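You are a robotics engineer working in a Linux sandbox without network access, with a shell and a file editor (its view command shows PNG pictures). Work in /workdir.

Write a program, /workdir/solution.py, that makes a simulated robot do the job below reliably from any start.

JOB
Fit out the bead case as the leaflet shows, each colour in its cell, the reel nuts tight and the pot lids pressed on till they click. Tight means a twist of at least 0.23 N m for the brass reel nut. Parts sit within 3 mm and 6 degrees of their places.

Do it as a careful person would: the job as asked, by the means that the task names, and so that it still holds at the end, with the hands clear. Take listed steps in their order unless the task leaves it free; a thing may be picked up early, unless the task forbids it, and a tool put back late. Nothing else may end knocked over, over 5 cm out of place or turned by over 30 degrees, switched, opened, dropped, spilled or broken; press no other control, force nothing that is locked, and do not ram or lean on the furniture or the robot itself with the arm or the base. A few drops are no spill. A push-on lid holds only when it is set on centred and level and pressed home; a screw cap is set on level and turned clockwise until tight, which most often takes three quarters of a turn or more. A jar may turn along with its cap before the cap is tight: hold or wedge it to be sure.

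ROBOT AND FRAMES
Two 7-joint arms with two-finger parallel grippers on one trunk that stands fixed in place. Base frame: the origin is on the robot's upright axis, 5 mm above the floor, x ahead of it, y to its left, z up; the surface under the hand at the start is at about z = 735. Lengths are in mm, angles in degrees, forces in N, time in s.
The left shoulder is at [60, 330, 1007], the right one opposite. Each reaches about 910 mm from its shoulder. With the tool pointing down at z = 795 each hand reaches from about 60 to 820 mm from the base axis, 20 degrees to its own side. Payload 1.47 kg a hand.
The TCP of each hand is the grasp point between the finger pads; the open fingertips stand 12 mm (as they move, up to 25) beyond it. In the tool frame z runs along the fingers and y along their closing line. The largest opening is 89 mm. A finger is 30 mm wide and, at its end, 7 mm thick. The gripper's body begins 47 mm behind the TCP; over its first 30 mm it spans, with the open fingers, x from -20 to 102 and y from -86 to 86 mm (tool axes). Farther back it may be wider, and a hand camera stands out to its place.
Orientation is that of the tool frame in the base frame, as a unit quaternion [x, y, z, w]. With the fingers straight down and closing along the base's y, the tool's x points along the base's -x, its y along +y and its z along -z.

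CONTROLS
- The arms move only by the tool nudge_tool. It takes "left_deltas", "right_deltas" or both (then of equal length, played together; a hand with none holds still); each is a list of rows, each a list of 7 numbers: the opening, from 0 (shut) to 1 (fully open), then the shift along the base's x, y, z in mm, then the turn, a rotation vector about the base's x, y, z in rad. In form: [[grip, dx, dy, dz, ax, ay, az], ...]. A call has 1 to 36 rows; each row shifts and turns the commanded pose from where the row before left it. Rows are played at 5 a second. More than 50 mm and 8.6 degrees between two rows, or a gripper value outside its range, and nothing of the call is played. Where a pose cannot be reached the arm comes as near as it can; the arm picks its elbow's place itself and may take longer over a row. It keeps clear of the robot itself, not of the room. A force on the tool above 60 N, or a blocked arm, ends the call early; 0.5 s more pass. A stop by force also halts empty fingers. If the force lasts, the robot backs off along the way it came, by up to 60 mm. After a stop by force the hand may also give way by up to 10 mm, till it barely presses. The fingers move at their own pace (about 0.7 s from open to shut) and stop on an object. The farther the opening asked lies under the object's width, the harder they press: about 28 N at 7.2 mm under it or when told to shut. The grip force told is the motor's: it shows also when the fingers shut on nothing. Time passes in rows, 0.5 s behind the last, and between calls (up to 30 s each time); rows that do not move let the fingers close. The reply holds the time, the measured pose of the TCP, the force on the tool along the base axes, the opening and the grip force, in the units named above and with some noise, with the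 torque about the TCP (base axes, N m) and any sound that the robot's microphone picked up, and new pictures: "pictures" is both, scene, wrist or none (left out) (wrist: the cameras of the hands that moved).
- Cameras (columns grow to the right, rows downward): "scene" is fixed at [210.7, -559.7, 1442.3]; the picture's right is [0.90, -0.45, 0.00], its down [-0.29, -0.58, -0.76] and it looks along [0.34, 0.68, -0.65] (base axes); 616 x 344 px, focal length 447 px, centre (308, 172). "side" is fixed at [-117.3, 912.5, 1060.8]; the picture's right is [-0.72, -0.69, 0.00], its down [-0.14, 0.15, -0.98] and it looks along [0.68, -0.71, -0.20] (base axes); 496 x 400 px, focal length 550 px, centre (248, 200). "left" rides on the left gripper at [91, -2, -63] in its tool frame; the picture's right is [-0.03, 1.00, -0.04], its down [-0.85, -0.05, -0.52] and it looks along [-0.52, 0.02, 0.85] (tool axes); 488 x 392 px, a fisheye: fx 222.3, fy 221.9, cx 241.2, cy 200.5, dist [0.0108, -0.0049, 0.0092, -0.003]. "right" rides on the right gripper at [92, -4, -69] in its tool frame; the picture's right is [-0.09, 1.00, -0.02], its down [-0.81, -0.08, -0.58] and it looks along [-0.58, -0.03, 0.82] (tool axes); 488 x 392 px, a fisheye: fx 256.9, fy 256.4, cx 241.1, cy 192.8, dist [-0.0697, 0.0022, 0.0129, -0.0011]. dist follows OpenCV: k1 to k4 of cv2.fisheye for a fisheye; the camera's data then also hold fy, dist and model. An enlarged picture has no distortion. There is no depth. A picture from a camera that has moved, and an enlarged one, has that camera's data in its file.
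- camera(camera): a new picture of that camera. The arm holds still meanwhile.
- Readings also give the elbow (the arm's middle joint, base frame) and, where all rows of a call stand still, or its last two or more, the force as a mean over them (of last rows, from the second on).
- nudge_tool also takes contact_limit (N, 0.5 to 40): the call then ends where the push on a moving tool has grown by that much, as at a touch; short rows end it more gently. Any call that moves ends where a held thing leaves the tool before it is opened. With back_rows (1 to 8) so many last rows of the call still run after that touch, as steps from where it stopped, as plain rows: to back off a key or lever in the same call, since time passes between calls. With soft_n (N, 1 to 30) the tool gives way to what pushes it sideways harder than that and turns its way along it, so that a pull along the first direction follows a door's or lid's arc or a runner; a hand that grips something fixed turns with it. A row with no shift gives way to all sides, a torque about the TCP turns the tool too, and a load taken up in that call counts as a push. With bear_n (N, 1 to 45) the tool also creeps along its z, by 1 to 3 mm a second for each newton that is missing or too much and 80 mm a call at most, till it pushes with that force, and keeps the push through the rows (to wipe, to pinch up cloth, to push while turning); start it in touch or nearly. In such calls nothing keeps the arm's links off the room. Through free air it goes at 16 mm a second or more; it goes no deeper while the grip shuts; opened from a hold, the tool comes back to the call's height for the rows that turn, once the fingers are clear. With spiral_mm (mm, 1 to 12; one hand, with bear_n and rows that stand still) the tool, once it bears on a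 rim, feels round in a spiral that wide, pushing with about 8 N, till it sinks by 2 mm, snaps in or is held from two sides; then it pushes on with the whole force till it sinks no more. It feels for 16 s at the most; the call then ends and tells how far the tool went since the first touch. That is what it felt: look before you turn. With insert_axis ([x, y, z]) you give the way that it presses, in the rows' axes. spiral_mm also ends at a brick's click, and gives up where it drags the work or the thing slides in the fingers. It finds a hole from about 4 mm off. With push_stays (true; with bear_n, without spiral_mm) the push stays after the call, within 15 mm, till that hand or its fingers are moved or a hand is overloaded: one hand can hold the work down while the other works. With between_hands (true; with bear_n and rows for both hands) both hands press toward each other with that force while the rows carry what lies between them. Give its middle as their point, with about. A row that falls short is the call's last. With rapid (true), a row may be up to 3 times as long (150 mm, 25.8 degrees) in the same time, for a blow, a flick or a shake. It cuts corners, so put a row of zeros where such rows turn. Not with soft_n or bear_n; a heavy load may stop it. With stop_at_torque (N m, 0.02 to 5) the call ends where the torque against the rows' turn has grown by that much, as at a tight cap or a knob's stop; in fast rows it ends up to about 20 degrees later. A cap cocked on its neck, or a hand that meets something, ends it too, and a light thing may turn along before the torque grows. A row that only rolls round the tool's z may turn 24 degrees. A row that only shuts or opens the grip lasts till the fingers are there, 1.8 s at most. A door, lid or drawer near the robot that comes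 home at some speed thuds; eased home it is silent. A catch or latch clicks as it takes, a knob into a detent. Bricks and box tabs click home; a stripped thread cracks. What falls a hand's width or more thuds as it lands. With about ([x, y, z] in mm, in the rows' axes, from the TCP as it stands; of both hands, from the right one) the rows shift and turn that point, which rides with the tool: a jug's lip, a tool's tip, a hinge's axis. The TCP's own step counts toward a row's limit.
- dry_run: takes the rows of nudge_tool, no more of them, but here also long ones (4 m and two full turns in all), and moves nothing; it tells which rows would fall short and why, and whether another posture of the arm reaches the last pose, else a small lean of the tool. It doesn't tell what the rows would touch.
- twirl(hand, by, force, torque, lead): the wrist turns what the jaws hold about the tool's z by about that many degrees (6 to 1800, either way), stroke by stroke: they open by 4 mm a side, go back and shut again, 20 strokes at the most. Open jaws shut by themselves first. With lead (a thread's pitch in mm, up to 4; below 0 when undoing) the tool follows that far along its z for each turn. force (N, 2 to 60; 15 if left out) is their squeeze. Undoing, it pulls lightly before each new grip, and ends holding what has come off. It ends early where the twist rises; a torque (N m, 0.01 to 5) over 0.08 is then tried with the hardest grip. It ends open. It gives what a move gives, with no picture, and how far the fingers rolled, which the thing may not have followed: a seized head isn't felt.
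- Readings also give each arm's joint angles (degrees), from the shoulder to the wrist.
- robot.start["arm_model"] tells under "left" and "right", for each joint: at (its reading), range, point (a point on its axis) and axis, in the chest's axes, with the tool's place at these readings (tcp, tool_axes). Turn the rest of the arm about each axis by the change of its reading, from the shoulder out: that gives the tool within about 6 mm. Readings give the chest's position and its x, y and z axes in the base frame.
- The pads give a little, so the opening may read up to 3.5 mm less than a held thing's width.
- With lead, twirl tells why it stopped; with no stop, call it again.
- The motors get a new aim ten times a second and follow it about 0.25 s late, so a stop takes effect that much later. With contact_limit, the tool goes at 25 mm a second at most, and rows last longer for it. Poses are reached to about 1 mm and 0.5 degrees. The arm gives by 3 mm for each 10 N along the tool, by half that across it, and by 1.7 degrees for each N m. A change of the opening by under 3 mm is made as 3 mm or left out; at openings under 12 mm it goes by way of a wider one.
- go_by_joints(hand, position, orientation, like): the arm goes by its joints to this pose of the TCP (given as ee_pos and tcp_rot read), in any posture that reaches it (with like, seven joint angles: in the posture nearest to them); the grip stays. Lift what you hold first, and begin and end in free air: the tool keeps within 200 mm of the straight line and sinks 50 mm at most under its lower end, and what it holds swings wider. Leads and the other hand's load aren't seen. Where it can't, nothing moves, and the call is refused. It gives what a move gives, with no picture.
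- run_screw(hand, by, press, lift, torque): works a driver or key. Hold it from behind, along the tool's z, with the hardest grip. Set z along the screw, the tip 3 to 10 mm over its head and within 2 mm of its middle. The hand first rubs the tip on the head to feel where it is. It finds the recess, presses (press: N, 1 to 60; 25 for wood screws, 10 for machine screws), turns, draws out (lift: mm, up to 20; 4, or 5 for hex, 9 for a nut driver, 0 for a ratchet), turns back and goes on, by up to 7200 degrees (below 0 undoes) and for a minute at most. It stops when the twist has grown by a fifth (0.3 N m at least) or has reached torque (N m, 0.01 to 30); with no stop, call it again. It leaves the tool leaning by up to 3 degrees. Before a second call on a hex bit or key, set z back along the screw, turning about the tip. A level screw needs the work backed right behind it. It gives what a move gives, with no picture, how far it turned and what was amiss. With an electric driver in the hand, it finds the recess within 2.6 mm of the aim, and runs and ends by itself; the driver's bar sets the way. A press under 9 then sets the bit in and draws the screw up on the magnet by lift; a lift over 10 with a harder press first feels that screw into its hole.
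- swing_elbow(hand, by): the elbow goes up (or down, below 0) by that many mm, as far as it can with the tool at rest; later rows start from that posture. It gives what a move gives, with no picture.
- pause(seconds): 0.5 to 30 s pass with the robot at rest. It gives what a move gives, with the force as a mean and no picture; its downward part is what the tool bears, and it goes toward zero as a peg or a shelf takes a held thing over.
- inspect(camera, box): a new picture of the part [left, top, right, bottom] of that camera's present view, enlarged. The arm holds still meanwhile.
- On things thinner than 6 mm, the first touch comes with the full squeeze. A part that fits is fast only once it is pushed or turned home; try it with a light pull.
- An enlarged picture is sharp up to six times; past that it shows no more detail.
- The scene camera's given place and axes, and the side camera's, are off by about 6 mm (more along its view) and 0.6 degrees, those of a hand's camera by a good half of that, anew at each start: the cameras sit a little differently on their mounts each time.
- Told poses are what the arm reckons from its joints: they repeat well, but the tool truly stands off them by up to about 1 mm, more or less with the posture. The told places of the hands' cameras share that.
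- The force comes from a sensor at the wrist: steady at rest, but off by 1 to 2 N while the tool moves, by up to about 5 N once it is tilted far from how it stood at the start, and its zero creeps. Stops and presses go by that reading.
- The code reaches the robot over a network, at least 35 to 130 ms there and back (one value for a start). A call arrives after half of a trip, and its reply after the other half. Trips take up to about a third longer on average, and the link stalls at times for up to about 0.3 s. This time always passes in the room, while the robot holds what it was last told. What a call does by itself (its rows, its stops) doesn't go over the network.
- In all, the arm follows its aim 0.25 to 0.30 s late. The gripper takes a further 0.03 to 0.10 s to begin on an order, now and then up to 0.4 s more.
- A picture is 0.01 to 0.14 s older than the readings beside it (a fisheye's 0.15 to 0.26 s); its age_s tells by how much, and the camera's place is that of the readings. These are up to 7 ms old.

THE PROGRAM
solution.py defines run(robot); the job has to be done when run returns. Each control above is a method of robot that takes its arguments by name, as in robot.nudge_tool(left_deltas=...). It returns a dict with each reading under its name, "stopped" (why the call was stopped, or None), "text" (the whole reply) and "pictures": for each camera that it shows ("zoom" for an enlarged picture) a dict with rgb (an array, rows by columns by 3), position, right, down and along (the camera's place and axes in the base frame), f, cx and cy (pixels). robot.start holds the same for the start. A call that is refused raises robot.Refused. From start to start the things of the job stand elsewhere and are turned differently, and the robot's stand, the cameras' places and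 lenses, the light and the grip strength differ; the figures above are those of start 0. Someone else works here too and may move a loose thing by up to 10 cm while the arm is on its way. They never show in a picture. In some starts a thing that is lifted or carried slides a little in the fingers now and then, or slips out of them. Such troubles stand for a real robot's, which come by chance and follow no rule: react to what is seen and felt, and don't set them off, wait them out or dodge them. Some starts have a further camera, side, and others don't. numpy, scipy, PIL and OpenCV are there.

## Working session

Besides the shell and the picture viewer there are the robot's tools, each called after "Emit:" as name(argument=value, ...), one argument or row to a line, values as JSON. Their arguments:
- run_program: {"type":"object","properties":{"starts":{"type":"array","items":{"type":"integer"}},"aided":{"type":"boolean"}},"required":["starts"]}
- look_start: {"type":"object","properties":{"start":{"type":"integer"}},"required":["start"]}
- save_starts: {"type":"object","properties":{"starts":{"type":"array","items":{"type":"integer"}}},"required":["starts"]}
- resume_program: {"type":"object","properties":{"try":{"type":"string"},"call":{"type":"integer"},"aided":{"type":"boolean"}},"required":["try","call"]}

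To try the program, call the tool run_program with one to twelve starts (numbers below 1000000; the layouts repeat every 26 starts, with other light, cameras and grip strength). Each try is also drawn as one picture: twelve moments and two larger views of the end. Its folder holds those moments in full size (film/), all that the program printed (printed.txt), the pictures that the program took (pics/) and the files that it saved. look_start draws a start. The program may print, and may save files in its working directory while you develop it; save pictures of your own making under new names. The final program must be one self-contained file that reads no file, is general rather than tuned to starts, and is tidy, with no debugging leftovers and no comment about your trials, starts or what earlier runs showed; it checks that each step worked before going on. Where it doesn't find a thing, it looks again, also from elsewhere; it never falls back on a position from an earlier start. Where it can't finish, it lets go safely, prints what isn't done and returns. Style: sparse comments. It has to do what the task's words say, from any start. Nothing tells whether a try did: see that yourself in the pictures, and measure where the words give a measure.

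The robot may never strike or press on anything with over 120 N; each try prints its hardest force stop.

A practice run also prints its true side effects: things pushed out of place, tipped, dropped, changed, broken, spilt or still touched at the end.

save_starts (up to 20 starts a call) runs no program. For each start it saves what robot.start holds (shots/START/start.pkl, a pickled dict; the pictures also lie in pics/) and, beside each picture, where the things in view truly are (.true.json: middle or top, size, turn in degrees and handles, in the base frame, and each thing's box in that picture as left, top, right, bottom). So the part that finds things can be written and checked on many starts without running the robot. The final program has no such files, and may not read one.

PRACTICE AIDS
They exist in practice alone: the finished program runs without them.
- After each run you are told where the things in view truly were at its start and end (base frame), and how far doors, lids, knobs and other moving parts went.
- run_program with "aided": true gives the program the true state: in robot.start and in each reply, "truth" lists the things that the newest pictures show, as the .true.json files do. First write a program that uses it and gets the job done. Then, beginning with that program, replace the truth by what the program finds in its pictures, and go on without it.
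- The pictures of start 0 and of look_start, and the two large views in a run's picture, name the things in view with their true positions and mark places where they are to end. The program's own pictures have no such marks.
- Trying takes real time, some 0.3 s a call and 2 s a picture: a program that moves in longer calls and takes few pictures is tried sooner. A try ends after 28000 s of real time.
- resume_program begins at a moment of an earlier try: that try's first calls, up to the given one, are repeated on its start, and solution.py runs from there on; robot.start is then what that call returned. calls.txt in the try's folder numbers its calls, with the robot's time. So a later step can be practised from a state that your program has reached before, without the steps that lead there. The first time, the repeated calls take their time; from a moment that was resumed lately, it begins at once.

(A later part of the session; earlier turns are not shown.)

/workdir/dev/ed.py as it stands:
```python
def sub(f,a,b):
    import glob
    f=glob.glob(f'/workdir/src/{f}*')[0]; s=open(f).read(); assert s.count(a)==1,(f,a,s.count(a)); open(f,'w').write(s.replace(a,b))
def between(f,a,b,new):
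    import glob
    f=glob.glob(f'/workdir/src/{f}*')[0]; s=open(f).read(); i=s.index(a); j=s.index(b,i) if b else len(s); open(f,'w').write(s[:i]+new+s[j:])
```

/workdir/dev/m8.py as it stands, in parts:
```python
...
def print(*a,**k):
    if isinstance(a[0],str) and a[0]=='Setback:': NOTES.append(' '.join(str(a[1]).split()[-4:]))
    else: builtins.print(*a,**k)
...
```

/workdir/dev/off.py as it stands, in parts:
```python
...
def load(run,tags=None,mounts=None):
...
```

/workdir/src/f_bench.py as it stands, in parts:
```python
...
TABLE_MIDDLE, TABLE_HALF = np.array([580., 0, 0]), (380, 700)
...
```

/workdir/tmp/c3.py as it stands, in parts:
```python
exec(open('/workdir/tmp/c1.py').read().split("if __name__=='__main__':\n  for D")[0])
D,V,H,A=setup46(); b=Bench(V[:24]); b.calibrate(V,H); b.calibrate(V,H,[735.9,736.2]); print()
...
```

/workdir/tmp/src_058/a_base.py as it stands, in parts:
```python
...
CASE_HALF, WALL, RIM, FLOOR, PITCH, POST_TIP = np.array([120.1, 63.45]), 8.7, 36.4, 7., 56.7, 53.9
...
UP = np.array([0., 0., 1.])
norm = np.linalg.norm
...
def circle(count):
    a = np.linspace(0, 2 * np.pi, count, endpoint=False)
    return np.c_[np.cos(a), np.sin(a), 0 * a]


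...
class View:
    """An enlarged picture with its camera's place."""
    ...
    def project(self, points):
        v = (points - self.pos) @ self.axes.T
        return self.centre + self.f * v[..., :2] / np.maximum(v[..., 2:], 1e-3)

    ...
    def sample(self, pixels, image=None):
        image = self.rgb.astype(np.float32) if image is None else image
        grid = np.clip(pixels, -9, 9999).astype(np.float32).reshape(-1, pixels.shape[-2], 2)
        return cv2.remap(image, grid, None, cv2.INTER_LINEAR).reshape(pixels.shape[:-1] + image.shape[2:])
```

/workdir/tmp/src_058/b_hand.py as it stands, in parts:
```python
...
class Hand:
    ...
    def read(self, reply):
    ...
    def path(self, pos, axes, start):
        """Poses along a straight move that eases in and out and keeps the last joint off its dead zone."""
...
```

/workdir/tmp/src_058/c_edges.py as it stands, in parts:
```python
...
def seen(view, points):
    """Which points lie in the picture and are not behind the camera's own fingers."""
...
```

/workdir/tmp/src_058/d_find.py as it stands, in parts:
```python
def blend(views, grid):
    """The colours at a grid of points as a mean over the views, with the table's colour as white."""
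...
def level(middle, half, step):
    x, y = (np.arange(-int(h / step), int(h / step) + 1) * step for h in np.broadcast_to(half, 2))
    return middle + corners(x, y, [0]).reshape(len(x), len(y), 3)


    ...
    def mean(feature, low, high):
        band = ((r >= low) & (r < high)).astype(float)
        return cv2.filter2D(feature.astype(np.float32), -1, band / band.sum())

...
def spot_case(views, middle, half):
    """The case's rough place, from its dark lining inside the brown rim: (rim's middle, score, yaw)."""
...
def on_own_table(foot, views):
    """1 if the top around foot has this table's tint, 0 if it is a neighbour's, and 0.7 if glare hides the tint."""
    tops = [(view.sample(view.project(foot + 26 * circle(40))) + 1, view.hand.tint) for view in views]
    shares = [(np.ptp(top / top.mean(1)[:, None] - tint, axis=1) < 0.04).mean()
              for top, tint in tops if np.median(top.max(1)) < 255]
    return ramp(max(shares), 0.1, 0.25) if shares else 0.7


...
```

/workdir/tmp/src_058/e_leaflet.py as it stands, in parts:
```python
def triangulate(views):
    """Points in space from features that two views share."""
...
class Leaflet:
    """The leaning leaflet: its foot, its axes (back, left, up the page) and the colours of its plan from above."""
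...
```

Emit:
run_program(
  starts=[204,205,206,207,208,209,210,211,212,213,214,215],
)

```text
start 204: the program ran to its end; ended at 1475 s after 1076 calls; force stops 0; side effects: none; picture: runs/058_start204/film.png
truly, at the start (base frame, mm): oak bead case middle [524.0, 70.0, 762.0], turned 89.0 degrees; long divider middle [655.0, 90.0, 754.0], turned -90.0 degrees; short divider middle [635.0, -90.0, 749.0], turned -175.0 degrees; short divider middle [647.0, -154.0, 754.0], turned -172.0 degrees; short divider middle [653.0, -196.0, 754.0], turned -172.0 degrees; orange bead pot middle [489.0, 314.0, 761.0], turned -36.0 degrees; purple bead pot middle [406.0, 493.0, 761.0], turned -165.0 degrees; yellow bead pot middle [661.0, 474.0, 761.0], turned -173.0 degrees; red bead pot middle [641.0, 376.0, 761.0], turned -156.0 degrees; blue bead pot middle [618.0, 265.0, 761.0], turned -173.0 degrees; green bead pot middle [742.0, 20.0, 761.0], turned -58.0 degrees; pink cord reel middle [435.0, -127.0, 751.0], turned -51.0 degrees; teal cord reel middle [517.0, -267.0, 751.0], turned 155.0 degrees; white pot lid middle [421.0, 306.0, 740.0], turned -14.0 degrees; white pot lid middle [595.0, 470.0, 740.0], turned 32.0 degrees; white pot lid middle [389.0, 128.0, 740.0], turned -132.0 degrees
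truly, at the end (base frame, mm): oak bead case middle [528.0, 71.0, 762.0], turned 88.0 degrees; long divider middle [528.0, 71.0, 756.0], turned -92.0 degrees; short divider middle [527.0, 12.0, 756.0], turned 178.0 degrees; short divider middle [528.0, 71.0, 756.0], turned 178.0 degrees; short divider middle [530.0, 129.0, 756.0], turned 178.0 degrees; orange bead pot middle [496.0, -16.0, 768.0], turned -96.0 degrees; purple bead pot middle [498.0, 43.0, 768.0], turned 103.0 degrees; yellow bead pot middle [499.0, 102.0, 768.0], turned 110.0 degrees; red bead pot middle [554.0, -18.0, 768.0], turned -113.0 degrees; blue bead pot middle [556.0, 41.0, 768.0], turned -129.0 degrees; green bead pot middle [559.0, 100.0, 768.0], turned -60.0 degrees; pink cord reel middle [559.0, 158.0, 758.0], turned -25.0 degrees; teal cord reel middle [502.0, 159.0, 758.0], turned -180.0 degrees; white pot lid middle [559.0, 100.0, 793.0], turned -61.0 degrees; white pot lid middle [554.0, -18.0, 793.0], turned -30.0 degrees; white pot lid middle [499.0, 102.0, 793.0], turned -148.0 degrees
The bead case is fitted out.

start 205: the program ran to its end; ended at 1667 s after 1188 calls; force stops 0; side effects: none; picture: runs/058_start205/film.png
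truly, at the start (base frame, mm): oak bead case middle [633.0, -1.0, 762.0], turned -67.0 degrees; long divider middle [809.0, 61.0, 754.0], turned -73.0 degrees; short divider middle [748.0, -132.0, 754.0], turned -161.0 degrees; short divider middle [762.0, -173.0, 754.0], turned -161.0 degrees; short divider middle [775.0, -214.0, 754.0], turned -161.0 degrees; orange bead pot middle [537.0, 296.0, 761.0], turned -44.0 degrees; purple bead pot middle [597.0, 371.0, 761.0], turned 1.0 degrees; yellow bead pot middle [459.0, 319.0, 761.0], turned -96.0 degrees; red bead pot middle [788.0, -305.0, 761.0], turned -151.0 degrees; blue bead pot middle [660.0, 433.0, 761.0], turned -72.0 degrees; green bead pot middle [586.0, -315.0, 761.0], turned -99.0 degrees; pink cord reel middle [699.0, 347.0, 751.0], turned -134.0 degrees; teal cord reel middle [474.0, 53.0, 751.0], turned -175.0 degrees; white pot lid middle [444.0, 426.0, 739.0], turned -87.0 degrees; white pot lid middle [704.0, 224.0, 739.0], turned 99.0 degrees; white pot lid middle [762.0, 346.0, 739.0], turned -5.0 degrees
truly, at the end (base frame, mm): oak bead case middle [633.0, -1.0, 762.0], turned -67.0 degrees; long divider middle [633.0, -1.0, 756.0], turned -67.0 degrees; short divider middle [611.0, 54.0, 756.0], turned -157.0 degrees; short divider middle [633.0, -1.0, 756.0], turned -157.0 degrees; short divider middle [657.0, -56.0, 756.0], turned -157.0 degrees; orange bead pot middle [627.0, 93.0, 768.0], turned -96.0 degrees; purple bead pot middle [649.0, 38.0, 768.0], turned -46.0 degrees; yellow bead pot middle [673.0, -18.0, 768.0], turned -148.0 degrees; red bead pot middle [570.0, 70.0, 768.0], turned -172.0 degrees; blue bead pot middle [594.0, 14.0, 768.0], turned -109.0 degrees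; green bead pot middle [617.0, -41.0, 768.0], turned -123.0 degrees; pink cord reel middle [641.0, -95.0, 758.0], turned -171.0 degrees; teal cord reel middle [696.0, -72.0, 758.0], turned 162.0 degrees; white pot lid middle [570.0, 70.0, 794.0], turned -75.0 degrees; white pot lid middle [649.0, 38.0, 794.0], turned 92.0 degrees; white pot lid middle [627.0, 93.0, 794.0], turned -28.0 degrees
The bead case is fitted out.

start 206: the program ran to its end; ended at 1763 s after 1225 calls; force stops 0; side effects: none; picture: runs/058_start206/film.png
truly, at the start (base frame, mm): oak bead case middle [547.0, 38.0, 765.0], turned -104.0 degrees; long divider middle [666.0, 17.0, 757.0], turned -99.0 degrees; short divider middle [641.0, -175.0, 757.0], turned 169.0 degrees; short divider middle [633.0, -217.0, 757.0], turned 169.0 degrees; short divider middle [625.0, -260.0, 757.0], turned 169.0 degrees; blue bead pot middle [826.0, 140.0, 764.0], turned -39.0 degrees; orange bead pot middle [529.0, 212.0, 764.0], turned 76.0 degrees; yellow bead pot middle [646.0, 235.0, 764.0], turned -151.0 degrees; purple bead pot middle [753.0, 150.0, 764.0], turned -50.0 degrees; red bead pot middle [417.0, -126.0, 764.0], turned -38.0 degrees; green bead pot middle [725.0, 314.0, 764.0], turned 68.0 degrees; teal cord reel middle [852.0, 409.0, 754.0], turned 64.0 degrees; pink cord reel middle [349.0, -303.0, 754.0], turned -134.0 degrees; white pot lid middle [541.0, 354.0, 742.0], turned 154.0 degrees; white pot lid middle [433.0, -292.0, 742.0], turned 80.0 degrees; white pot lid middle [406.0, -51.0, 742.0], turned -92.0 degrees
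truly, at the end (base frame, mm): oak bead case middle [547.0, 38.0, 765.0], turned -104.0 degrees; long divider middle [547.0, 38.0, 759.0], turned -104.0 degrees; short divider middle [561.0, 96.0, 759.0], turned 166.0 degrees; short divider middle [547.0, 38.0, 759.0], turned 166.0 degrees; short divider middle [533.0, -20.0, 759.0], turned 166.0 degrees; blue bead pot middle [597.0, 118.0, 771.0], turned -66.0 degrees; orange bead pot middle [584.0, 61.0, 771.0], turned -87.0 degrees; yellow bead pot middle [569.0, 3.0, 771.0], turned 165.0 degrees; purple bead pot middle [539.0, 132.0, 771.0], turned -108.0 degrees; red bead pot middle [525.0, 74.0, 771.0], turned 39.0 degrees; green bead pot middle [510.0, 16.0, 771.0], turned 100.0 degrees; teal cord reel middle [498.0, -43.0, 761.0], turned 50.0 degrees; pink cord reel middle [554.0, -56.0, 761.0], turned -134.0 degrees; white pot lid middle [597.0, 118.0, 797.0], turned -174.0 degrees; white pot lid middle [525.0, 74.0, 797.0], turned 67.0 degrees; white pot lid middle [569.0, 3.0, 797.0], turned -105.0 degrees
Setback: the short divider has shifted in the fingers
Setback: no reel for this place is to be seen
Setback: the fingers do not get at the reel
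The bead case is fitted out.

start 207: the program ran to its end; ended at 1569 s after 1113 calls; force stops 0; side effects: none; picture: runs/058_start207/film.png
truly, at the start (base frame, mm): oak bead case middle [554.0, 72.0, 765.0], turned -91.0 degrees; long divider middle [724.0, 49.0, 758.0], turned -90.0 degrees; short divider middle [715.0, -149.0, 758.0], turned 178.0 degrees; short divider middle [713.0, -193.0, 758.0], turned 178.0 degrees; short divider middle [711.0, -237.0, 758.0], turned 178.0 degrees; green bead pot middle [465.0, -145.0, 765.0], turned -47.0 degrees; red bead pot middle [801.0, 76.0, 765.0], turned -11.0 degrees; yellow bead pot middle [626.0, 435.0, 765.0], turned -113.0 degrees; orange bead pot middle [460.0, 304.0, 765.0], turned -160.0 degrees; blue bead pot middle [772.0, 418.0, 765.0], turned 18.0 degrees; purple bead pot middle [573.0, -178.0, 765.0], turned -105.0 degrees; teal cord reel middle [559.0, 249.0, 754.0], turned 36.0 degrees; pink cord reel middle [740.0, 251.0, 754.0], turned 109.0 degrees; white pot lid middle [436.0, 402.0, 742.0], turned 122.0 degrees; white pot lid middle [441.0, 195.0, 742.0], turned 56.0 degrees; white pot lid middle [636.0, 257.0, 742.0], turned -138.0 degrees
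truly, at the end (base frame, mm): oak bead case middle [552.0, 70.0, 765.0], turned -92.0 degrees; long divider middle [552.0, 70.0, 760.0], turned -92.0 degrees; short divider middle [554.0, 131.0, 760.0], turned 178.0 degrees; short divider middle [552.0, 70.0, 760.0], turned 178.0 degrees; short divider middle [549.0, 8.0, 760.0], turned 178.0 degrees; green bead pot middle [586.0, 161.0, 772.0], turned -79.0 degrees; red bead pot middle [584.0, 99.0, 772.0], turned 61.0 degrees; yellow bead pot middle [581.0, 38.0, 772.0], turned -174.0 degrees; orange bead pot middle [525.0, 163.0, 772.0], turned 152.0 degrees; blue bead pot middle [523.0, 101.0, 772.0], turned 60.0 degrees; purple bead pot middle [520.0, 41.0, 772.0], turned -77.0 degrees; teal cord reel middle [518.0, -20.0, 762.0], turned 77.0 degrees; pink cord reel middle [580.0, -23.0, 762.0], turned 74.0 degrees; white pot lid middle [586.0, 161.0, 798.0], turned 103.0 degrees; white pot lid middle [581.0, 38.0, 798.0], turned -66.0 degrees; white pot lid middle [584.0, 99.0, 798.0], turned 129.0 degrees
The bead case is fitted out.

start 208: the program ran to its end; ended at 1533 s after 1079 calls; force stops 0; side effects: none; picture: runs/058_start208/film.png
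truly, at the start (base frame, mm): oak bead case middle [513.0, 104.0, 762.0], turned 93.0 degrees; long divider middle [662.0, 92.0, 755.0], turned -56.0 degrees; short divider middle [644.0, -83.0, 755.0], turned -160.0 degrees; short divider middle [658.0, -121.0, 755.0], turned -160.0 degrees; short divider middle [672.0, -160.0, 755.0], turned -160.0 degrees; orange bead pot middle [438.0, 343.0, 762.0], turned -26.0 degrees; green bead pot middle [520.0, -80.0, 762.0], turned 6.0 degrees; yellow bead pot middle [409.0, 526.0, 762.0], turned 175.0 degrees; blue bead pot middle [537.0, 514.0, 762.0], turned -178.0 degrees; purple bead pot middle [706.0, 487.0, 762.0], turned -169.0 degrees; red bead pot middle [655.0, 261.0, 762.0], turned -27.0 degrees; pink cord reel middle [438.0, -78.0, 752.0], turned 13.0 degrees; teal cord reel middle [585.0, 356.0, 752.0], turned -131.0 degrees; white pot lid middle [652.0, 389.0, 741.0], turned 96.0 degrees; white pot lid middle [338.0, 338.0, 741.0], turned -37.0 degrees; white pot lid middle [516.0, 432.0, 741.0], turned 85.0 degrees
truly, at the end (base frame, mm): oak bead case middle [512.0, 106.0, 762.0], turned 92.0 degrees; long divider middle [513.0, 106.0, 757.0], turned -88.0 degrees; short divider middle [515.0, 50.0, 757.0], turned -177.0 degrees; short divider middle [513.0, 106.0, 757.0], turned -178.0 degrees; short divider middle [510.0, 163.0, 757.0], turned -177.0 degrees; orange bead pot middle [487.0, 21.0, 769.0], turned -68.0 degrees; green bead pot middle [484.0, 78.0, 769.0], turned -7.0 degrees; yellow bead pot middle [482.0, 134.0, 769.0], turned 88.0 degrees; blue bead pot middle [545.0, 22.0, 769.0], turned 125.0 degrees; purple bead pot middle [541.0, 80.0, 769.0], turned 133.0 degrees; red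 bead pot middle [539.0, 136.0, 769.0], turned -24.0 degrees; pink cord reel middle [537.0, 192.0, 759.0], turned 45.0 degrees; teal cord reel middle [481.0, 190.0, 759.0], turned -145.0 degrees; white pot lid middle [539.0, 136.0, 793.0], turned -157.0 degrees; white pot lid middle [541.0, 80.0, 793.0], turned -79.0 degrees; white pot lid middle [545.0, 22.0, 793.0], turned 27.0 degrees
The bead case is fitted out.

start 209: the program ran to its end; ended at 1554 s after 1133 calls; force stops 0; side effects: none; picture: runs/058_start209/film.png
truly, at the start (base frame, mm): oak bead case middle [568.0, 140.0, 769.0], turned -61.0 degrees; long divider middle [720.0, 82.0, 757.0], turned -83.0 degrees; short divider middle [753.0, -89.0, 762.0], turned -151.0 degrees; short divider middle [772.0, -123.0, 762.0], turned -151.0 degrees; short divider middle [791.0, -158.0, 762.0], turned -151.0 degrees; blue bead pot middle [351.0, 475.0, 769.0], turned -70.0 degrees; orange bead pot middle [567.0, 393.0, 769.0], turned -130.0 degrees; yellow bead pot middle [529.0, -189.0, 769.0], turned 21.0 degrees; purple bead pot middle [496.0, 275.0, 769.0], turned 77.0 degrees; red bead pot middle [416.0, 241.0, 769.0], turned 94.0 degrees; green bead pot middle [664.0, -264.0, 769.0], turned -49.0 degrees; teal cord reel middle [653.0, 496.0, 759.0], turned 158.0 degrees; pink cord reel middle [405.0, 152.0, 759.0], turned -152.0 degrees; white pot lid middle [408.0, 334.0, 748.0], turned 121.0 degrees; white pot lid middle [682.0, 302.0, 748.0], turned -133.0 degrees; white pot lid middle [478.0, 473.0, 748.0], turned -66.0 degrees
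truly, at the end (base frame, mm): oak bead case middle [568.0, 140.0, 769.0], turned -61.0 degrees; long divider middle [568.0, 140.0, 764.0], turned -61.0 degrees; short divider middle [542.0, 188.0, 764.0], turned -151.0 degrees; short divider middle [568.0, 140.0, 764.0], turned -151.0 degrees; short divider middle [594.0, 91.0, 764.0], turned -151.0 degrees; blue bead pot middle [552.0, 226.0, 775.0], turned -131.0 degrees; orange bead pot middle [580.0, 177.0, 775.0], turned -177.0 degrees; yellow bead pot middle [606.0, 129.0, 775.0], turned 19.0 degrees; purple bead pot middle [503.0, 198.0, 775.0], turned 121.0 degrees; red bead pot middle [532.0, 150.0, 775.0], turned 92.0 degrees; green bead pot middle [557.0, 103.0, 775.0], turned 10.0 degrees; teal cord reel middle [583.0, 55.0, 766.0], turned 112.0 degrees; pink cord reel middle [631.0, 81.0, 766.0], turned -137.0 degrees; white pot lid middle [552.0, 226.0, 799.0], turned 76.0 degrees; white pot lid middle [580.0, 177.0, 799.0], turned -119.0 degrees; white pot lid middle [532.0, 150.0, 799.0], turned -97.0 degrees
Setback: the pot is not where it was
The bead case is fitted out.

start 210: the program ran to its end; ended at 1457 s after 1085 calls; force stops 0; side effects: none; picture: runs/058_start210/film.png
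truly, at the start (base frame, mm): oak bead case middle [508.0, 31.0, 775.0], turned -81.0 degrees; long divider middle [635.0, 83.0, 767.0], turned -79.0 degrees; short divider middle [649.0, -141.0, 767.0], turned -163.0 degrees; short divider middle [662.0, -182.0, 767.0], turned -163.0 degrees; short divider middle [675.0, -224.0, 767.0], turned -163.0 degrees; orange bead pot middle [528.0, 272.0, 774.0], turned -51.0 degrees; purple bead pot middle [300.0, 425.0, 774.0], turned 121.0 degrees; yellow bead pot middle [435.0, 323.0, 774.0], turned -56.0 degrees; red bead pot middle [727.0, 69.0, 774.0], turned 100.0 degrees; blue bead pot middle [606.0, 337.0, 774.0], turned -2.0 degrees; green bead pot middle [371.0, 72.0, 774.0], turned 50.0 degrees; pink cord reel middle [737.0, -79.0, 764.0], turned -53.0 degrees; teal cord reel middle [416.0, 241.0, 764.0], turned -50.0 degrees; white pot lid middle [726.0, 351.0, 752.0], turned 77.0 degrees; white pot lid middle [337.0, 242.0, 752.0], turned -99.0 degrees; white pot lid middle [430.0, 422.0, 752.0], turned 121.0 degrees
truly, at the end (base frame, mm): oak bead case middle [507.0, 30.0, 775.0], turned -81.0 degrees; long divider middle [507.0, 30.0, 769.0], turned -81.0 degrees; short divider middle [498.0, 89.0, 769.0], turned -171.0 degrees; short divider middle [507.0, 29.0, 769.0], turned -171.0 degrees; short divider middle [517.0, -30.0, 769.0], turned -171.0 degrees; orange bead pot middle [522.0, 123.0, 782.0], turned -88.0 degrees; purple bead pot middle [532.0, 64.0, 782.0], turned 39.0 degrees; yellow bead pot middle [541.0, 5.0, 782.0], turned -122.0 degrees; red bead pot middle [464.0, 115.0, 782.0], turned 109.0 degrees; blue bead pot middle [472.0, 56.0, 782.0], turned -39.0 degrees; green bead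 pot middle [482.0, -4.0, 782.0], turned 43.0 degrees; pink cord reel middle [492.0, -64.0, 771.0], turned -73.0 degrees; teal cord reel middle [549.0, -54.0, 771.0], turned -13.0 degrees; white pot lid middle [522.0, 123.0, 807.0], turned -79.0 degrees; white pot lid middle [532.0, 64.0, 807.0], turned -121.0 degrees; white pot lid middle [464.0, 115.0, 807.0], turned 40.0 degrees
The bead case is fitted out.

start 211: the program ran to its end; ended at 1522 s after 1066 calls; force stops 0; side effects: none; picture: runs/058_start211/film.png
truly, at the start (base frame, mm): oak bead case middle [527.0, -192.0, 760.0], turned -118.0 degrees; long divider middle [666.0, -218.0, 748.0], turned -105.0 degrees; short divider middle [605.0, -393.0, 753.0], turned 157.0 degrees; short divider middle [588.0, -432.0, 753.0], turned 157.0 degrees; short divider middle [572.0, -471.0, 753.0], turned 157.0 degrees; purple bead pot middle [702.0, 192.0, 760.0], turned 3.0 degrees; green bead pot middle [733.0, -26.0, 760.0], turned 135.0 degrees; yellow bead pot middle [528.0, -549.0, 760.0], turned -104.0 degrees; orange bead pot middle [632.0, 94.0, 760.0], turned 57.0 degrees; red bead pot middle [382.0, -454.0, 760.0], turned -133.0 degrees; blue bead pot middle [709.0, 60.0, 760.0], turned -139.0 degrees; teal cord reel middle [500.0, 106.0, 750.0], turned 41.0 degrees; pink cord reel middle [489.0, 6.0, 750.0], turned -77.0 degrees; white pot lid middle [595.0, 195.0, 738.0], turned -126.0 degrees; white pot lid middle [367.0, -157.0, 738.0], turned 86.0 degrees; white pot lid middle [431.0, 247.0, 738.0], turned 34.0 degrees
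truly, at the end (base frame, mm): oak bead case middle [527.0, -190.0, 760.0], turned -119.0 degrees; long divider middle [527.0, -190.0, 755.0], turned -119.0 degrees; short divider middle [555.0, -139.0, 755.0], turned 151.0 degrees; short divider middle [527.0, -190.0, 755.0], turned 151.0 degrees; short divider middle [498.0, -242.0, 755.0], turned 151.0 degrees; purple bead pot middle [595.0, -127.0, 767.0], turned -71.0 degrees; green bead pot middle [566.0, -178.0, 767.0], turned -164.0 degrees; yellow bead pot middle [538.0, -231.0, 767.0], turned -58.0 degrees; orange bead pot middle [543.0, -99.0, 767.0], turned -1.0 degrees; red bead pot middle [515.0, -150.0, 767.0], turned -102.0 degrees; blue bead pot middle [488.0, -202.0, 767.0], turned 177.0 degrees; teal cord reel middle [459.0, -253.0, 757.0], turned -18.0 degrees; pink cord reel middle [511.0, -281.0, 757.0], turned -136.0 degrees; white pot lid middle [595.0, -127.0, 792.0], turned -81.0 degrees; white pot lid middle [566.0, -178.0, 792.0], turned 163.0 degrees; white pot lid middle [543.0, -99.0, 792.0], turned 36.0 degrees
The bead case is fitted out.

start 212: the program ran to its end; ended at 1588 s after 1176 calls; force stops 0; side effects: none; picture: runs/058_start212/film.png
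truly, at the start (base frame, mm): oak bead case middle [501.0, -44.0, 761.0], turned -100.0 degrees; long divider middle [693.0, 56.0, 753.0], turned -91.0 degrees; short divider middle [637.0, -259.0, 753.0], turned -149.0 degrees; short divider middle [659.0, -298.0, 753.0], turned -149.0 degrees; short divider middle [682.0, -336.0, 753.0], turned -149.0 degrees; purple bead pot middle [748.0, 165.0, 761.0], turned 68.0 degrees; green bead pot middle [540.0, 343.0, 761.0], turned 169.0 degrees; yellow bead pot middle [759.0, 80.0, 761.0], turned -61.0 degrees; orange bead pot middle [539.0, -228.0, 761.0], turned -17.0 degrees; red bead pot middle [631.0, 325.0, 761.0], turned 80.0 degrees; blue bead pot middle [417.0, 151.0, 761.0], turned 108.0 degrees; teal cord reel middle [759.0, -79.0, 750.0], turned -65.0 degrees; pink cord reel middle [531.0, -338.0, 750.0], turned -124.0 degrees; white pot lid middle [726.0, -192.0, 738.0], turned -171.0 degrees; white pot lid middle [616.0, 206.0, 738.0], turned 74.0 degrees; white pot lid middle [584.0, 124.0, 738.0], turned -66.0 degrees
truly, at the end (base frame, mm): oak bead case middle [499.0, -45.0, 761.0], turned -101.0 degrees; long divider middle [499.0, -45.0, 756.0], turned -101.0 degrees; short divider middle [510.0, 15.0, 756.0], turned 169.0 degrees; short divider middle [498.0, -46.0, 756.0], turned 169.0 degrees; short divider middle [487.0, -106.0, 756.0], turned 169.0 degrees; purple bead pot middle [546.0, 39.0, 768.0], turned 12.0 degrees; green bead pot middle [534.0, -21.0, 768.0], turned 113.0 degrees; yellow bead pot middle [522.0, -81.0, 768.0], turned -72.0 degrees; orange bead pot middle [485.0, 51.0, 768.0], turned -57.0 degrees; red bead pot middle [474.0, -9.0, 768.0], turned 25.0 degrees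; blue bead pot middle [463.0, -70.0, 768.0], turned 83.0 degrees; teal cord reel middle [453.0, -130.0, 758.0], turned -13.0 degrees; pink cord reel middle [512.0, -141.0, 758.0], turned -105.0 degrees; white pot lid middle [546.0, 39.0, 794.0], turned 164.0 degrees; white pot lid middle [534.0, -21.0, 794.0], turned 34.0 degrees; white pot lid middle [522.0, -81.0, 794.0], turned -91.0 degrees
Setback: the lid is not where it was
The bead case is fitted out.

start 213: the program ran to its end; ended at 1636 s after 1178 calls; force stops 0; side effects: none; picture: runs/058_start213/film.png
truly, at the start (base frame, mm): oak bead case middle [600.0, -57.0, 770.0], turned -99.0 degrees; long divider middle [711.0, -81.0, 763.0], turned -93.0 degrees; short divider middle [682.0, -241.0, 763.0], turned 173.0 degrees; short divider middle [677.0, -281.0, 763.0], turned -7.0 degrees; short divider middle [672.0, -321.0, 763.0], turned 173.0 degrees; orange bead pot middle [469.0, -106.0, 770.0], turned -13.0 degrees; purple bead pot middle [526.0, 99.0, 770.0], turned 104.0 degrees; yellow bead pot middle [423.0, 207.0, 770.0], turned 37.0 degrees; red bead pot middle [609.0, 258.0, 770.0], turned 173.0 degrees; blue bead pot middle [503.0, 269.0, 770.0], turned -109.0 degrees; green bead pot middle [789.0, 3.0, 770.0], turned -170.0 degrees; pink cord reel middle [481.0, -391.0, 760.0], turned 18.0 degrees; teal cord reel middle [485.0, 44.0, 760.0], turned -173.0 degrees; white pot lid middle [667.0, 143.0, 749.0], turned 10.0 degrees; white pot lid middle [656.0, 218.0, 749.0], turned 76.0 degrees; white pot lid middle [493.0, 167.0, 749.0], turned -44.0 degrees
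truly, at the end (base frame, mm): oak bead case middle [599.0, -55.0, 770.0], turned -99.0 degrees; long divider middle [600.0, -55.0, 765.0], turned -99.0 degrees; short divider middle [609.0, 1.0, 765.0], turned 171.0 degrees; short divider middle [599.0, -54.0, 765.0], turned -9.0 degrees; short divider middle [590.0, -109.0, 765.0], turned 171.0 degrees; orange bead pot middle [640.0, 22.0, 776.0], turned 7.0 degrees; purple bead pot middle [631.0, -31.0, 776.0], turned 170.0 degrees; yellow bead pot middle [622.0, -87.0, 776.0], turned 43.0 degrees; red bead pot middle [586.0, 32.0, 776.0], turned 134.0 degrees; blue bead pot middle [576.0, -23.0, 776.0], turned -59.0 degrees; green bead pot middle [567.0, -78.0, 776.0], turned -164.0 degrees; pink cord reel middle [559.0, -132.0, 767.0], turned 55.0 degrees; teal cord reel middle [614.0, -142.0, 767.0], turned 161.0 degrees; white pot lid middle [631.0, -31.0, 800.0], turned 2.0 degrees; white pot lid middle [640.0, 22.0, 800.0], turned 37.0 degrees; white pot lid middle [567.0, -78.0, 800.0], turned -83.0 degrees
Setback: the pot is not where it was
Setback: the right hand does not reach its aim
The bead case is fitted out.

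start 214: the program ran to its end; ended at 1520 s after 1098 calls; force stops 0; side effects: none; picture: runs/058_start214/film.png
truly, at the start (base frame, mm): oak bead case middle [581.0, -71.0, 765.0], turned -120.0 degrees; long divider middle [733.0, -55.0, 757.0], turned -113.0 degrees; short divider middle [685.0, -326.0, 757.0], turned 128.0 degrees; short divider middle [650.0, -353.0, 757.0], turned 128.0 degrees; short divider middle [598.0, -404.0, 752.0], turned 136.0 degrees; red bead pot middle [741.0, -208.0, 764.0], turned 53.0 degrees; purple bead pot middle [558.0, 301.0, 764.0], turned 168.0 degrees; yellow bead pot middle [675.0, 143.0, 764.0], turned -3.0 degrees; orange bead pot middle [688.0, 310.0, 764.0], turned -112.0 degrees; green bead pot middle [558.0, 153.0, 764.0], turned 161.0 degrees; blue bead pot middle [848.0, 122.0, 764.0], turned -9.0 degrees; teal cord reel middle [347.0, -368.0, 754.0], turned -54.0 degrees; pink cord reel middle [745.0, 220.0, 754.0], turned -50.0 degrees; white pot lid middle [483.0, 62.0, 741.0], turned 85.0 degrees; white pot lid middle [476.0, 276.0, 741.0], turned -138.0 degrees; white pot lid middle [447.0, -10.0, 741.0], turned -127.0 degrees
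truly, at the end (base frame, mm): oak bead case middle [581.0, -72.0, 765.0], turned -121.0 degrees; long divider middle [581.0, -72.0, 759.0], turned -120.0 degrees; short divider middle [611.0, -19.0, 759.0], turned 150.0 degrees; short divider middle [580.0, -72.0, 759.0], turned 150.0 degrees; short divider middle [550.0, -125.0, 759.0], turned 149.0 degrees; red bead pot middle [653.0, -10.0, 772.0], turned 38.0 degrees; purple bead pot middle [622.0, -62.0, 772.0], turned -163.0 degrees; yellow bead pot middle [591.0, -114.0, 772.0], turned -79.0 degrees; orange bead pot middle [601.0, 23.0, 772.0], turned 172.0 degrees; green bead pot middle [570.0, -30.0, 772.0], turned 100.0 degrees; blue bead pot middle [538.0, -82.0, 772.0], turned -67.0 degrees; teal cord reel middle [508.0, -136.0, 761.0], turned -27.0 degrees; pink cord reel middle [560.0, -166.0, 761.0], turned -152.0 degrees; white pot lid middle [653.0, -10.0, 797.0], turned 145.0 degrees; white pot lid middle [570.0, -30.0, 797.0], turned 146.0 degrees; white pot lid middle [622.0, -62.0, 797.0], turned -142.0 degrees
The bead case is fitted out.

start 215: the program ran to its end; ended at 3186 s after 2062 calls; force stops 0; side effects: none; picture: runs/058_start215/film.png
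truly, at the start (base frame, mm): oak bead case middle [611.0, -85.0, 761.0], turned -104.0 degrees; long divider middle [754.0, -4.0, 753.0], turned -93.0 degrees; short divider middle [769.0, -169.0, 753.0], turned 173.0 degrees; short divider middle [764.0, -209.0, 753.0], turned 173.0 degrees; short divider middle [759.0, -249.0, 753.0], turned 173.0 degrees; red bead pot middle [626.0, 321.0, 760.0], turned -11.0 degrees; purple bead pot middle [717.0, -345.0, 760.0], turned 173.0 degrees; yellow bead pot middle [554.0, 211.0, 760.0], turned 64.0 degrees; orange bead pot middle [493.0, 154.0, 760.0], turned 140.0 degrees; green bead pot middle [784.0, 149.0, 760.0], turned -35.0 degrees; blue bead pot middle [819.0, 214.0, 760.0], turned -106.0 degrees; teal cord reel middle [476.0, -54.0, 751.0], turned -2.0 degrees; pink cord reel middle [725.0, 153.0, 751.0], turned 95.0 degrees; white pot lid middle [554.0, 311.0, 740.0], turned -118.0 degrees; white pot lid middle [467.0, 337.0, 740.0], turned 79.0 degrees; white pot lid middle [450.0, -272.0, 740.0], turned 125.0 degrees
truly, at the end (base frame, mm): oak bead case middle [607.0, -86.0, 761.0], turned -105.0 degrees; long divider middle [607.0, -86.0, 755.0], turned 75.0 degrees; short divider middle [621.0, -32.0, 755.0], turned 165.0 degrees; short divider middle [607.0, -86.0, 755.0], turned 165.0 degrees; short divider middle [593.0, -140.0, 755.0], turned 165.0 degrees; red bead pot middle [656.0, -12.0, 767.0], turned -101.0 degrees; purple bead pot middle [641.0, -67.0, 767.0], turned -127.0 degrees; yellow bead pot middle [626.0, -120.0, 767.0], turned 94.0 degrees; orange bead pot middle [601.0, 3.0, 767.0], turned 92.0 degrees; green bead pot middle [586.0, -52.0, 767.0], turned -73.0 degrees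; blue bead pot middle [571.0, -106.0, 767.0], turned -121.0 degrees; teal cord reel middle [559.0, -160.0, 757.0], turned -30.0 degrees; pink cord reel middle [613.0, -175.0, 757.0], turned 20.0 degrees; white pot lid middle [586.0, -52.0, 791.0], turned -87.0 degrees; white pot lid middle [601.0, 3.0, 791.0], turned -11.0 degrees; white pot lid middle [571.0, -106.0, 791.0], turned 153.0 degrees
Setback: there is no bare spot on the table
Setback: there is no bare spot on the table
Setback: no long divider for this place is to be seen
Setback: the long divider is not where it was
Setback: the long divider is not where it was
Setback: the long divider is not where it was
Setback: the long divider has slipped out of the fingers
Setback: the fingers do not get at the long divider
Setback: the fingers do not get at the long divider
Setback: the fingers do not get at the long divider
Setback: the fingers do not get at the long divider
Setback: the short divider has slipped out of the fingers
Setback: the nut has slipped out of the fingers
Setback: the pot has slipped out of the fingers
Setback: the lid has slipped out of the fingers
The bead case is fitted out.
```

```bash
cd /workdir; cat src/*.py | cmp - solution.py && cmp solution.py runs/058_start215/solution.py && echo same; cat tmp/leaf.py; python tmp/leaf.py $(cd runs; ls -d 058_*); python -c "
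from PIL import Image; print(Image.open('tmp/a.png').size)"; grep -n -A16 "def spot_clutter" src/d_find.py
```

```text
same
exec(open('/workdir/dev/off.py').read())
ims=[]
for run in sys.argv[1:]:
    D,V=load(run,['look_over','off_seat']); j=job_at(D,max(D['check'])); b=j.bench; L=b.leaflet
    page=level(np.array([50.,L.size*L.PLAN_AT,0]),(48,84),0.6)[...,::-1]
    a=np.clip(blend(V[:24],L.foot+page@L.axes.T)*200,0,255)[::-1,::-1]
    g=level(0*UP,(150,85.7),0.6/0.56); g=b.in_case(g+45*UP); v=V[-1]
    c=np.clip(blend([v for v in V if v.tag=='off_seat'][-16:],g)*260,0,255).transpose(1,0,2)[::-1]
    ims+=[a,c]
tile(ims,4)
(500, 500)
155:def spot_clutter(views, middle, half):
156-    """The points of a level that don't look like bare table."""
157-    ground = level(middle, half, 2.5)
158-    image = blend(views, ground)
159-    light, tinge = image.min(2), np.ptp(cv2.blur(image, (5, 5)), axis=2)
160-    busy = (cv2.morphologyEx(light, cv2.MORPH_GRADIENT, np.ones((3, 3))) > 0.15) | (light < 0.55) | (tinge > 0.05)
161-    return ground[::2, ::2][busy[::2, ::2]]
162-
163-
164-def on_own_table(foot, views):
165-    """1 if the top around foot has this table's tint, 0 if it is a neighbour's, and 0.7 if glare hides the tint."""
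166-    tops = [(view.sample(view.project(foot + 26 * circle(40))) + 1, view.hand.tint) for view in views]
167-    shares = [(np.ptp(top / top.mean(1)[:, None] - tint, axis=1) < 0.04).mean()
168-              for top, tint in tops if np.median(top.max(1)) < 255]
169-    return ramp(max(shares), 0.1, 0.25) if shares else 0.7
170-
171-Traceback (most recent call last):
  File "/workdir/tmp/leaf.py", line 4, in <module>
    D,V=load(run,['look_over','off_seat']); j=job_at(D,max(D['check'])); b=j.bench; L=b.leaflet
        ~~~~^^^^^^^^^^^^^^^^^^^^^^^^^^^^^^
  File "<string>", line 8, in load
FileNotFoundError: [Errno 2] No such file or directory: '/workdir/runs/058_start204/log.pkl'
```

View /workdir/tmp/a.png

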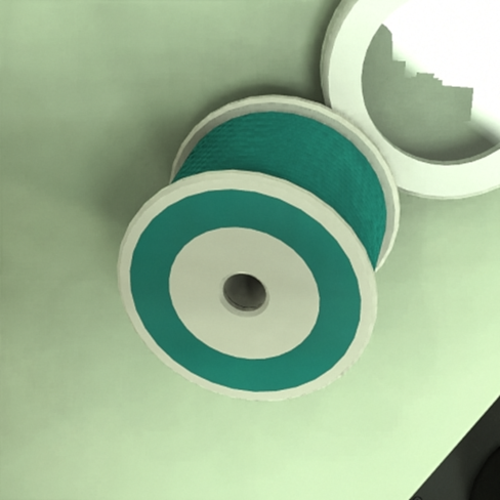

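```bash
cd /workdir; cat dev/off.py | head -20; cat runs/058_start215/pics/$(ls runs/058_start215/pics | grep zoom.json | head -1) | tr -d ' \n' | cut -c1-400; echo; grep -n -A13 "^def blend" src/*.py | cut -d- -f3-; python -c "
from PIL import Image;import glob; print(Image.open(sorted(glob.glob('runs/058_start215/film/*'))[-1]).size)"
```

```text
import glob,pickle,sys,os,time
for _f in sorted(glob.glob('/workdir/src/*.py')): exec(compile(open(_f).read(),_f,'exec'))
np.set_printoptions(precision=2, suppress=True, linewidth=200)
class FH:
    linkage=Hand.linkage
def load(run,tags=None,mounts=None):
    if not run.startswith('/'): run='/workdir/runs/'+run
    D=pickle.load(open(run+'/log.pkl','rb')); F=sorted(glob.glob(run+'/pics/*_zoom.png'),key=lambda f:int(os.path.basename(f).split('_')[0]))[-len(D['log']):]
    assert len(F)==len(D['log']),(len(F),len(D['log']))
    V=[]
    for e,f in zip(D['log'],F):
        if tags and not any(e['tag'].startswith(t) for t in tags): continue
        h=None
        if 'p' in e:
            h=FH(); h.pos=np.array(e['p']); h.axes=Rotation.from_quat(e['quat']).as_matrix(); h.opening=e['o']; h.name=e['hand']; h.tint=(D.get('tints') or {}).get(e['hand']); h.mount=(mounts or D.get('mounts') or {}).get(e['hand'],np.zeros(6)); h.offsets=(not mounts and D.get('offsets') or {}).get(e['hand'],np.zeros(6)); h.model=D['start']['arm_model'][h.name]; h.joints=np.array(e['q']); h.shoulder=np.add(D['start']['chest position'],h.model['point'][0])
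        v=View(dict(e['pic'],rgb=cv2.imread(f)[...,::-1].copy()),h); v.tag=e['tag']; v.n=e['n']; v.e=e; v.file=f; V.append(v)
    return D,V
def truths(D):
    T={}
    for e in [D['start']]+D['log']:
{"position":[411.8,485.2,1189.6],"right":[0.0354,-0.9972,-0.0659],"down":[-0.9744,-0.0491,0.2197],"along":[-0.2224,0.0565,-0.9733],"f":396.6,"cx":416.3,"cy":375.9,"age_s":0.169}

src/d_find.py:3:def blend(views, grid):
    """The colours at a grid of points as a mean over the views, with the table's colour as white."""
    total, weights = np.zeros(grid.shape, np.float32), np.full(grid.shape[:2], 1e-4, np.float32)
    for view in views:
        coarse = grid[::4, ::4]
        rays = coarse - view.pos
        weight = ndimage.uniform_filter(seen(view, coarse) * 1., 5) * 2 - 1
        weight = np.maximum(weight, 0) ** 2 * (rays[..., 2] / norm(rays, axis=2)) ** 4
        for box in ndimage.find_objects((weight > 1e-3) * 1):
            part = tuple(slice(4 * b.start, 4 * b.stop) for b in box)
            fine = cv2.resize(weight[box], grid[part].shape[1::-1])
            total[part] += fine[..., None] * (view.sample(view.project(grid[part])) / view.white - 1)
            weights[part] += fine
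    return 1 + total / weights[..., None]
(640, 400)
```

```bash
cd /workdir; cat > tmp/leaf2.py <<'E'
exec(open('/workdir/dev/off.py').read())
import json
class NH:
    pos=np.zeros(3); axes=np.eye(3); opening=0; mount=np.zeros(6); offsets=np.zeros(6); tint=None
    def linkage(s): return np.zeros((2,7,3))
def raw(run,sl):
    F=sorted(glob.glob(f'/workdir/runs/{run}/pics/*_zoom.png'),key=lambda f:int(os.path.basename(f).split('_')[0]))[sl]
    return [View(dict(json.load(open(f[:-3]+'json')),rgb=cv2.imread(f)[...,::-1].copy()),NH()) for f in F]
if __name__=='__main__' and len(sys.argv)>1:
    ims=[]
    for run in sys.argv[1:]:
        V=raw(run,slice(0,24)); rim,_,yaw=spot_case(V,TABLE_MIDDLE+775*UP,TABLE_HALF)
        L=Leaflet(V,triangulate(V),rim[2]-RIM)
        page=L.foot+level(np.array([50.,L.size*L.PLAN_AT,0]),(48,84),0.6)[...,::-1]@L.axes.T
        v=max(V,key=lambda v:seen(v,page[::8,::8]).mean()-norm(v.pos-page.mean((0,1)))/1e4)
        a=v.sample(v.project(page))[::-1,::-1]
        c=raw(run,slice(-1,None))[0].rgb
        im=np.hstack([cv2.resize(a,(230,190)),cv2.resize(c,(190,190),interpolation=cv2.INTER_AREA)]).astype(np.uint8)
        cv2.putText(im,run[-3:],(2,14),0,0.5,(255,0,0),2); ims.append(im)
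    while len(ims)%3: ims.append(0*ims[0])
    cv2.imwrite('/workdir/tmp/check.png',np.vstack([np.hstack(ims[i:i+3]) for i in range(0,len(ims),3)])[...,::-1])
E
python tmp/leaf2.py $(cd runs; ls -d 058_*) 2>&1 | tail -3; ls -la tmp/check.png
```

```text
-rw-r--r-- 1 agent agent 1567496 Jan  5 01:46 tmp/check.png
```

View /workdir/tmp/check.png

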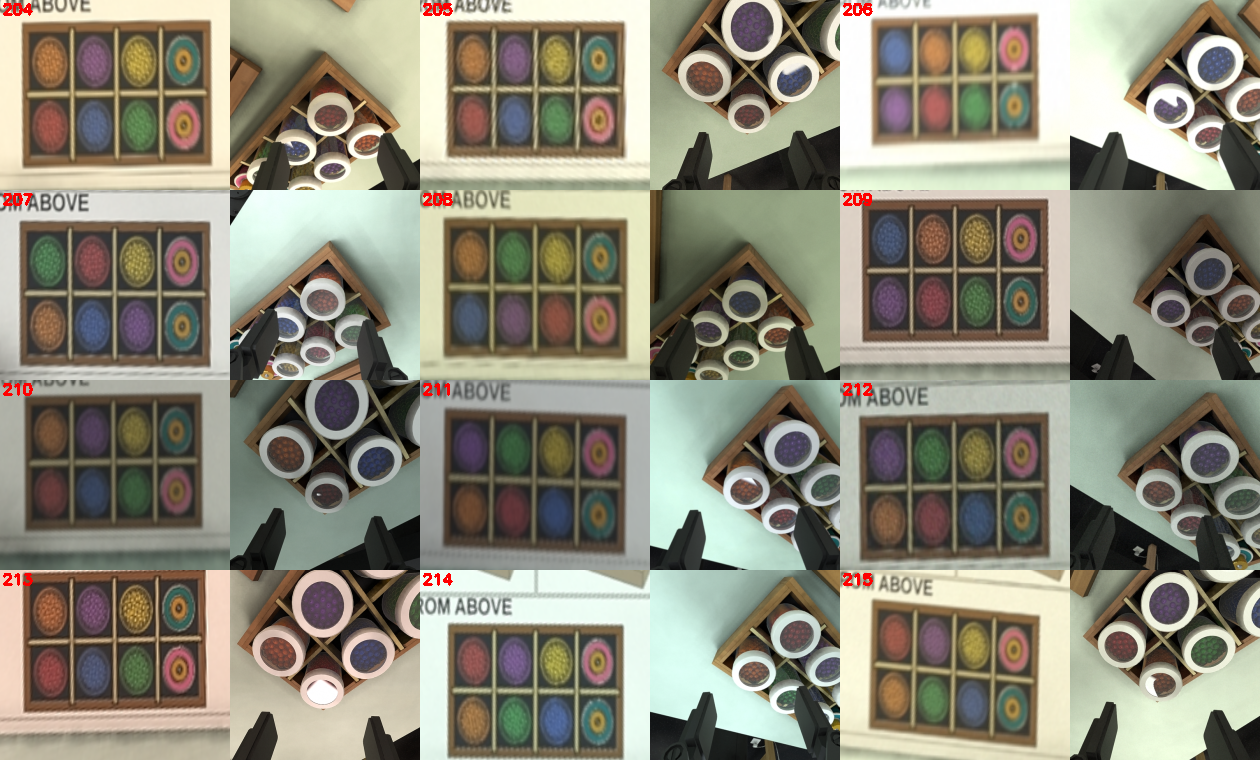

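```bash
cd /workdir; cat > tmp/bare.py <<'E'
import sys; A=sys.argv[1:]; sys.argv=sys.argv[:1]
exec(open('/workdir/tmp/leaf2.py').read())
def prep(run,k=0):
    V=raw(run,slice(36*k,36*k+36)); H=[NH(),NH()]
    for i,v in enumerate(V): v.hand=H[int(12<=i<30)]
    rim,_,yaw=spot_case(V[:24],TABLE_MIDDLE+775*UP,TABLE_HALF); foot=rim-RIM*UP
    around=foot+np.vstack([r*circle(40) for r in (150,170,190)])
    for h in H:
        t=np.vstack([v.sample(v.project(around))[seen(v,around)] for v in V if v.hand is h and seen(v,foot+60*circle(8)).mean()>.3])
        t=t[t.min(1)>0.6*np.percentile(t.min(1),80)]; h.tint=np.median(t/t.mean(1)[:,None],axis=0)
    return V,H,foot
if A:
    V,H,foot=prep(A[0]); print(foot,[h.tint for h in H]); print(np.array([v.palest for v in V[:24]]).astype(int).T)
    g=level(TABLE_MIDDLE+foot[2]*UP,TABLE_HALF,2.5); im=blend(V[:24],g)
    light,tinge=im.min(2),np.ptp(cv2.blur(im,(5,5)),axis=2)
    m=np.dstack([cv2.morphologyEx(light,cv2.MORPH_GRADIENT,np.ones((3,3)))>.15,light<.55,tinge>.05])*255
    top=np.hstack([np.clip(im*200,0,255)[::-1,::-1],m[::-1,::-1]]).astype(np.uint8)
    w=top.shape[1]//5; low=np.hstack([cv2.resize(V[i].rgb,(w,w),interpolation=cv2.INTER_AREA) for i in (2,5,7,16,19)])
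    cv2.imwrite('/workdir/tmp/b.png',np.vstack([top[:,:5*w],low])[...,::-1])
E
python tmp/bare.py 058_start215
```

```text
[612.  -88.  738.6] [array([1.01, 1.05, 0.94], dtype=float32), array([1.03, 1.05, 0.91], dtype=float32)]
[[255 256 252 255 255 251 256 249 219 237 254 255 255 255 256 256 240 256 247 256 246 255 254 254]
 [256 256 255 255 256 255 256 255 230 246 255 256 256 255 256 256 246 256 252 256 247 255 255 251]
 [254 253 237 244 243 234 255 230 205 221 239 248 234 240 241 255 211 237 217 242 214 238 227 228]]
```

View /workdir/tmp/b.png

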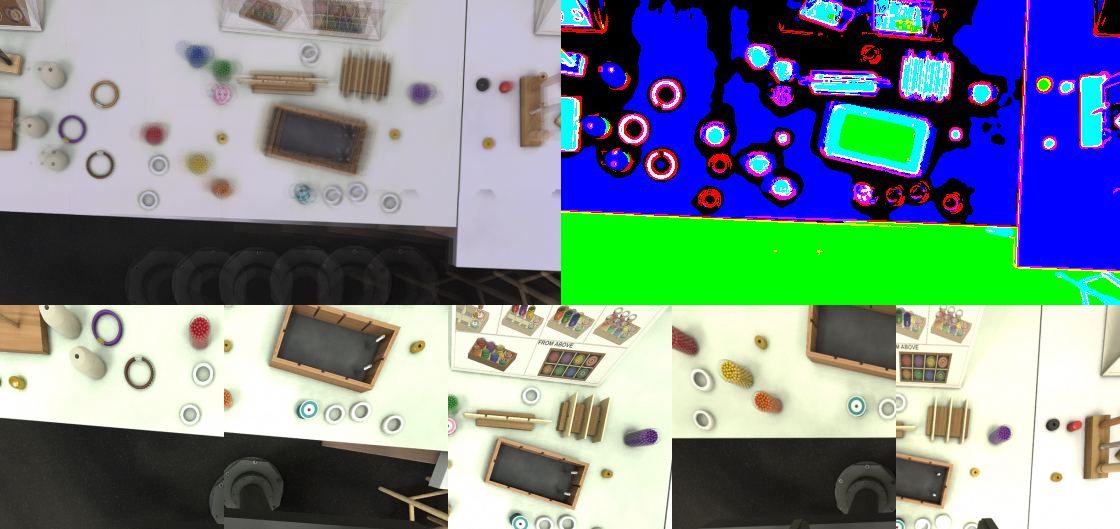

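```bash
cd /workdir; python - <<'E'
exec(open('/workdir/dev/ed.py').read())
between('d_','def spot_clutter(','def on_own_table(','''def unbleached(view):
    """The view with the table's tint put back where glare has taken it away."""
    view, rgb = copy(view), view.rgb
    glare = (rgb.max(2) > 250) & (rgb.min(2) > 200)
    view.rgb = np.where(glare[..., None], rgb.mean(2)[..., None] * view.hand.tint, rgb)
    return view


def looks_bare(image):
    light, tinge = image.min(2), np.ptp(cv2.blur(image, (5, 5)), axis=2)
    return (cv2.morphologyEx(light, cv2.MORPH_GRADIENT, np.ones((3, 3))) <= 0.15) & (light >= 0.55) & (tinge <= 0.05)


def spot_clutter(views, middle, half):
    """The points of a level that aren't bare table; patches of glare count as bare where they adjoin it."""
    ground = level(middle, half, 2.5)
    sure, likely = (looks_bare(blend(these, ground)) for these in (views, map(unbleached, views)))
    seeds, room = (ndimage.binary_erosion(area, iterations=3) for area in (sure, sure | likely))
    bare = sure | ndimage.binary_dilation(ndimage.binary_propagation(seeds, mask=room), iterations=3)
    return ground[::2, ::2][~bare[::2, ::2]]


''')
E
cat > tmp/bare2.py <<'E'
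exec(open('/workdir/tmp/bare.py').read())
R=[]
for run in sorted(os.path.basename(d) for p in ('045','046','053','058') for d in glob.glob(f'/workdir/runs/{p}_*')):
    V,H,foot=prep(run); mid=TABLE_MIDDLE+foot[2]*UP; g=level(mid,TABLE_HALF,2.5); im=blend(V[:24],g)
    old=looks_bare(im)[::2,::2]; c=spot_clutter(V[:24],mid,TABLE_HALF); new=cKDTree(c).query(g[::2,::2])[0]>1
    pic=np.clip(im[::2,::2]*200,0,255); pic[new&~old]*=[1,.6,.6]; pic[old]*=[.7,1,.7]
    R.append(((new&~old).mean(),old.mean(),run,pic[::-1,::-1].astype(np.uint8)))
R.sort(key=lambda r:-r[0]); print([(r[2][-3:],round(float(r[0]),2),round(float(r[1]),2)) for r in R[:14]])
ims=[r[3] for r in R[:8]]
cv2.imwrite('/workdir/tmp/b.png',np.vstack([np.hstack(ims[:4]),np.hstack(ims[4:])])[...,::-1])
E
python tmp/bare2.py
```

```text
[('206', 0.26, 0.33), ('215', 0.21, 0.21), ('146', 0.01, 0.38), ('128', 0.01, 0.37), ('133', 0.01, 0.46), ('142', 0.0, 0.41), ('129', 0.0, 0.36), ('212', 0.0, 0.41), ('148', 0.0, 0.33), ('205', 0.0, 0.37), ('120', 0.0, 0.38), ('204', 0.0, 0.4), ('125', 0.0, 0.39), ('207', 0.0, 0.37)]
```

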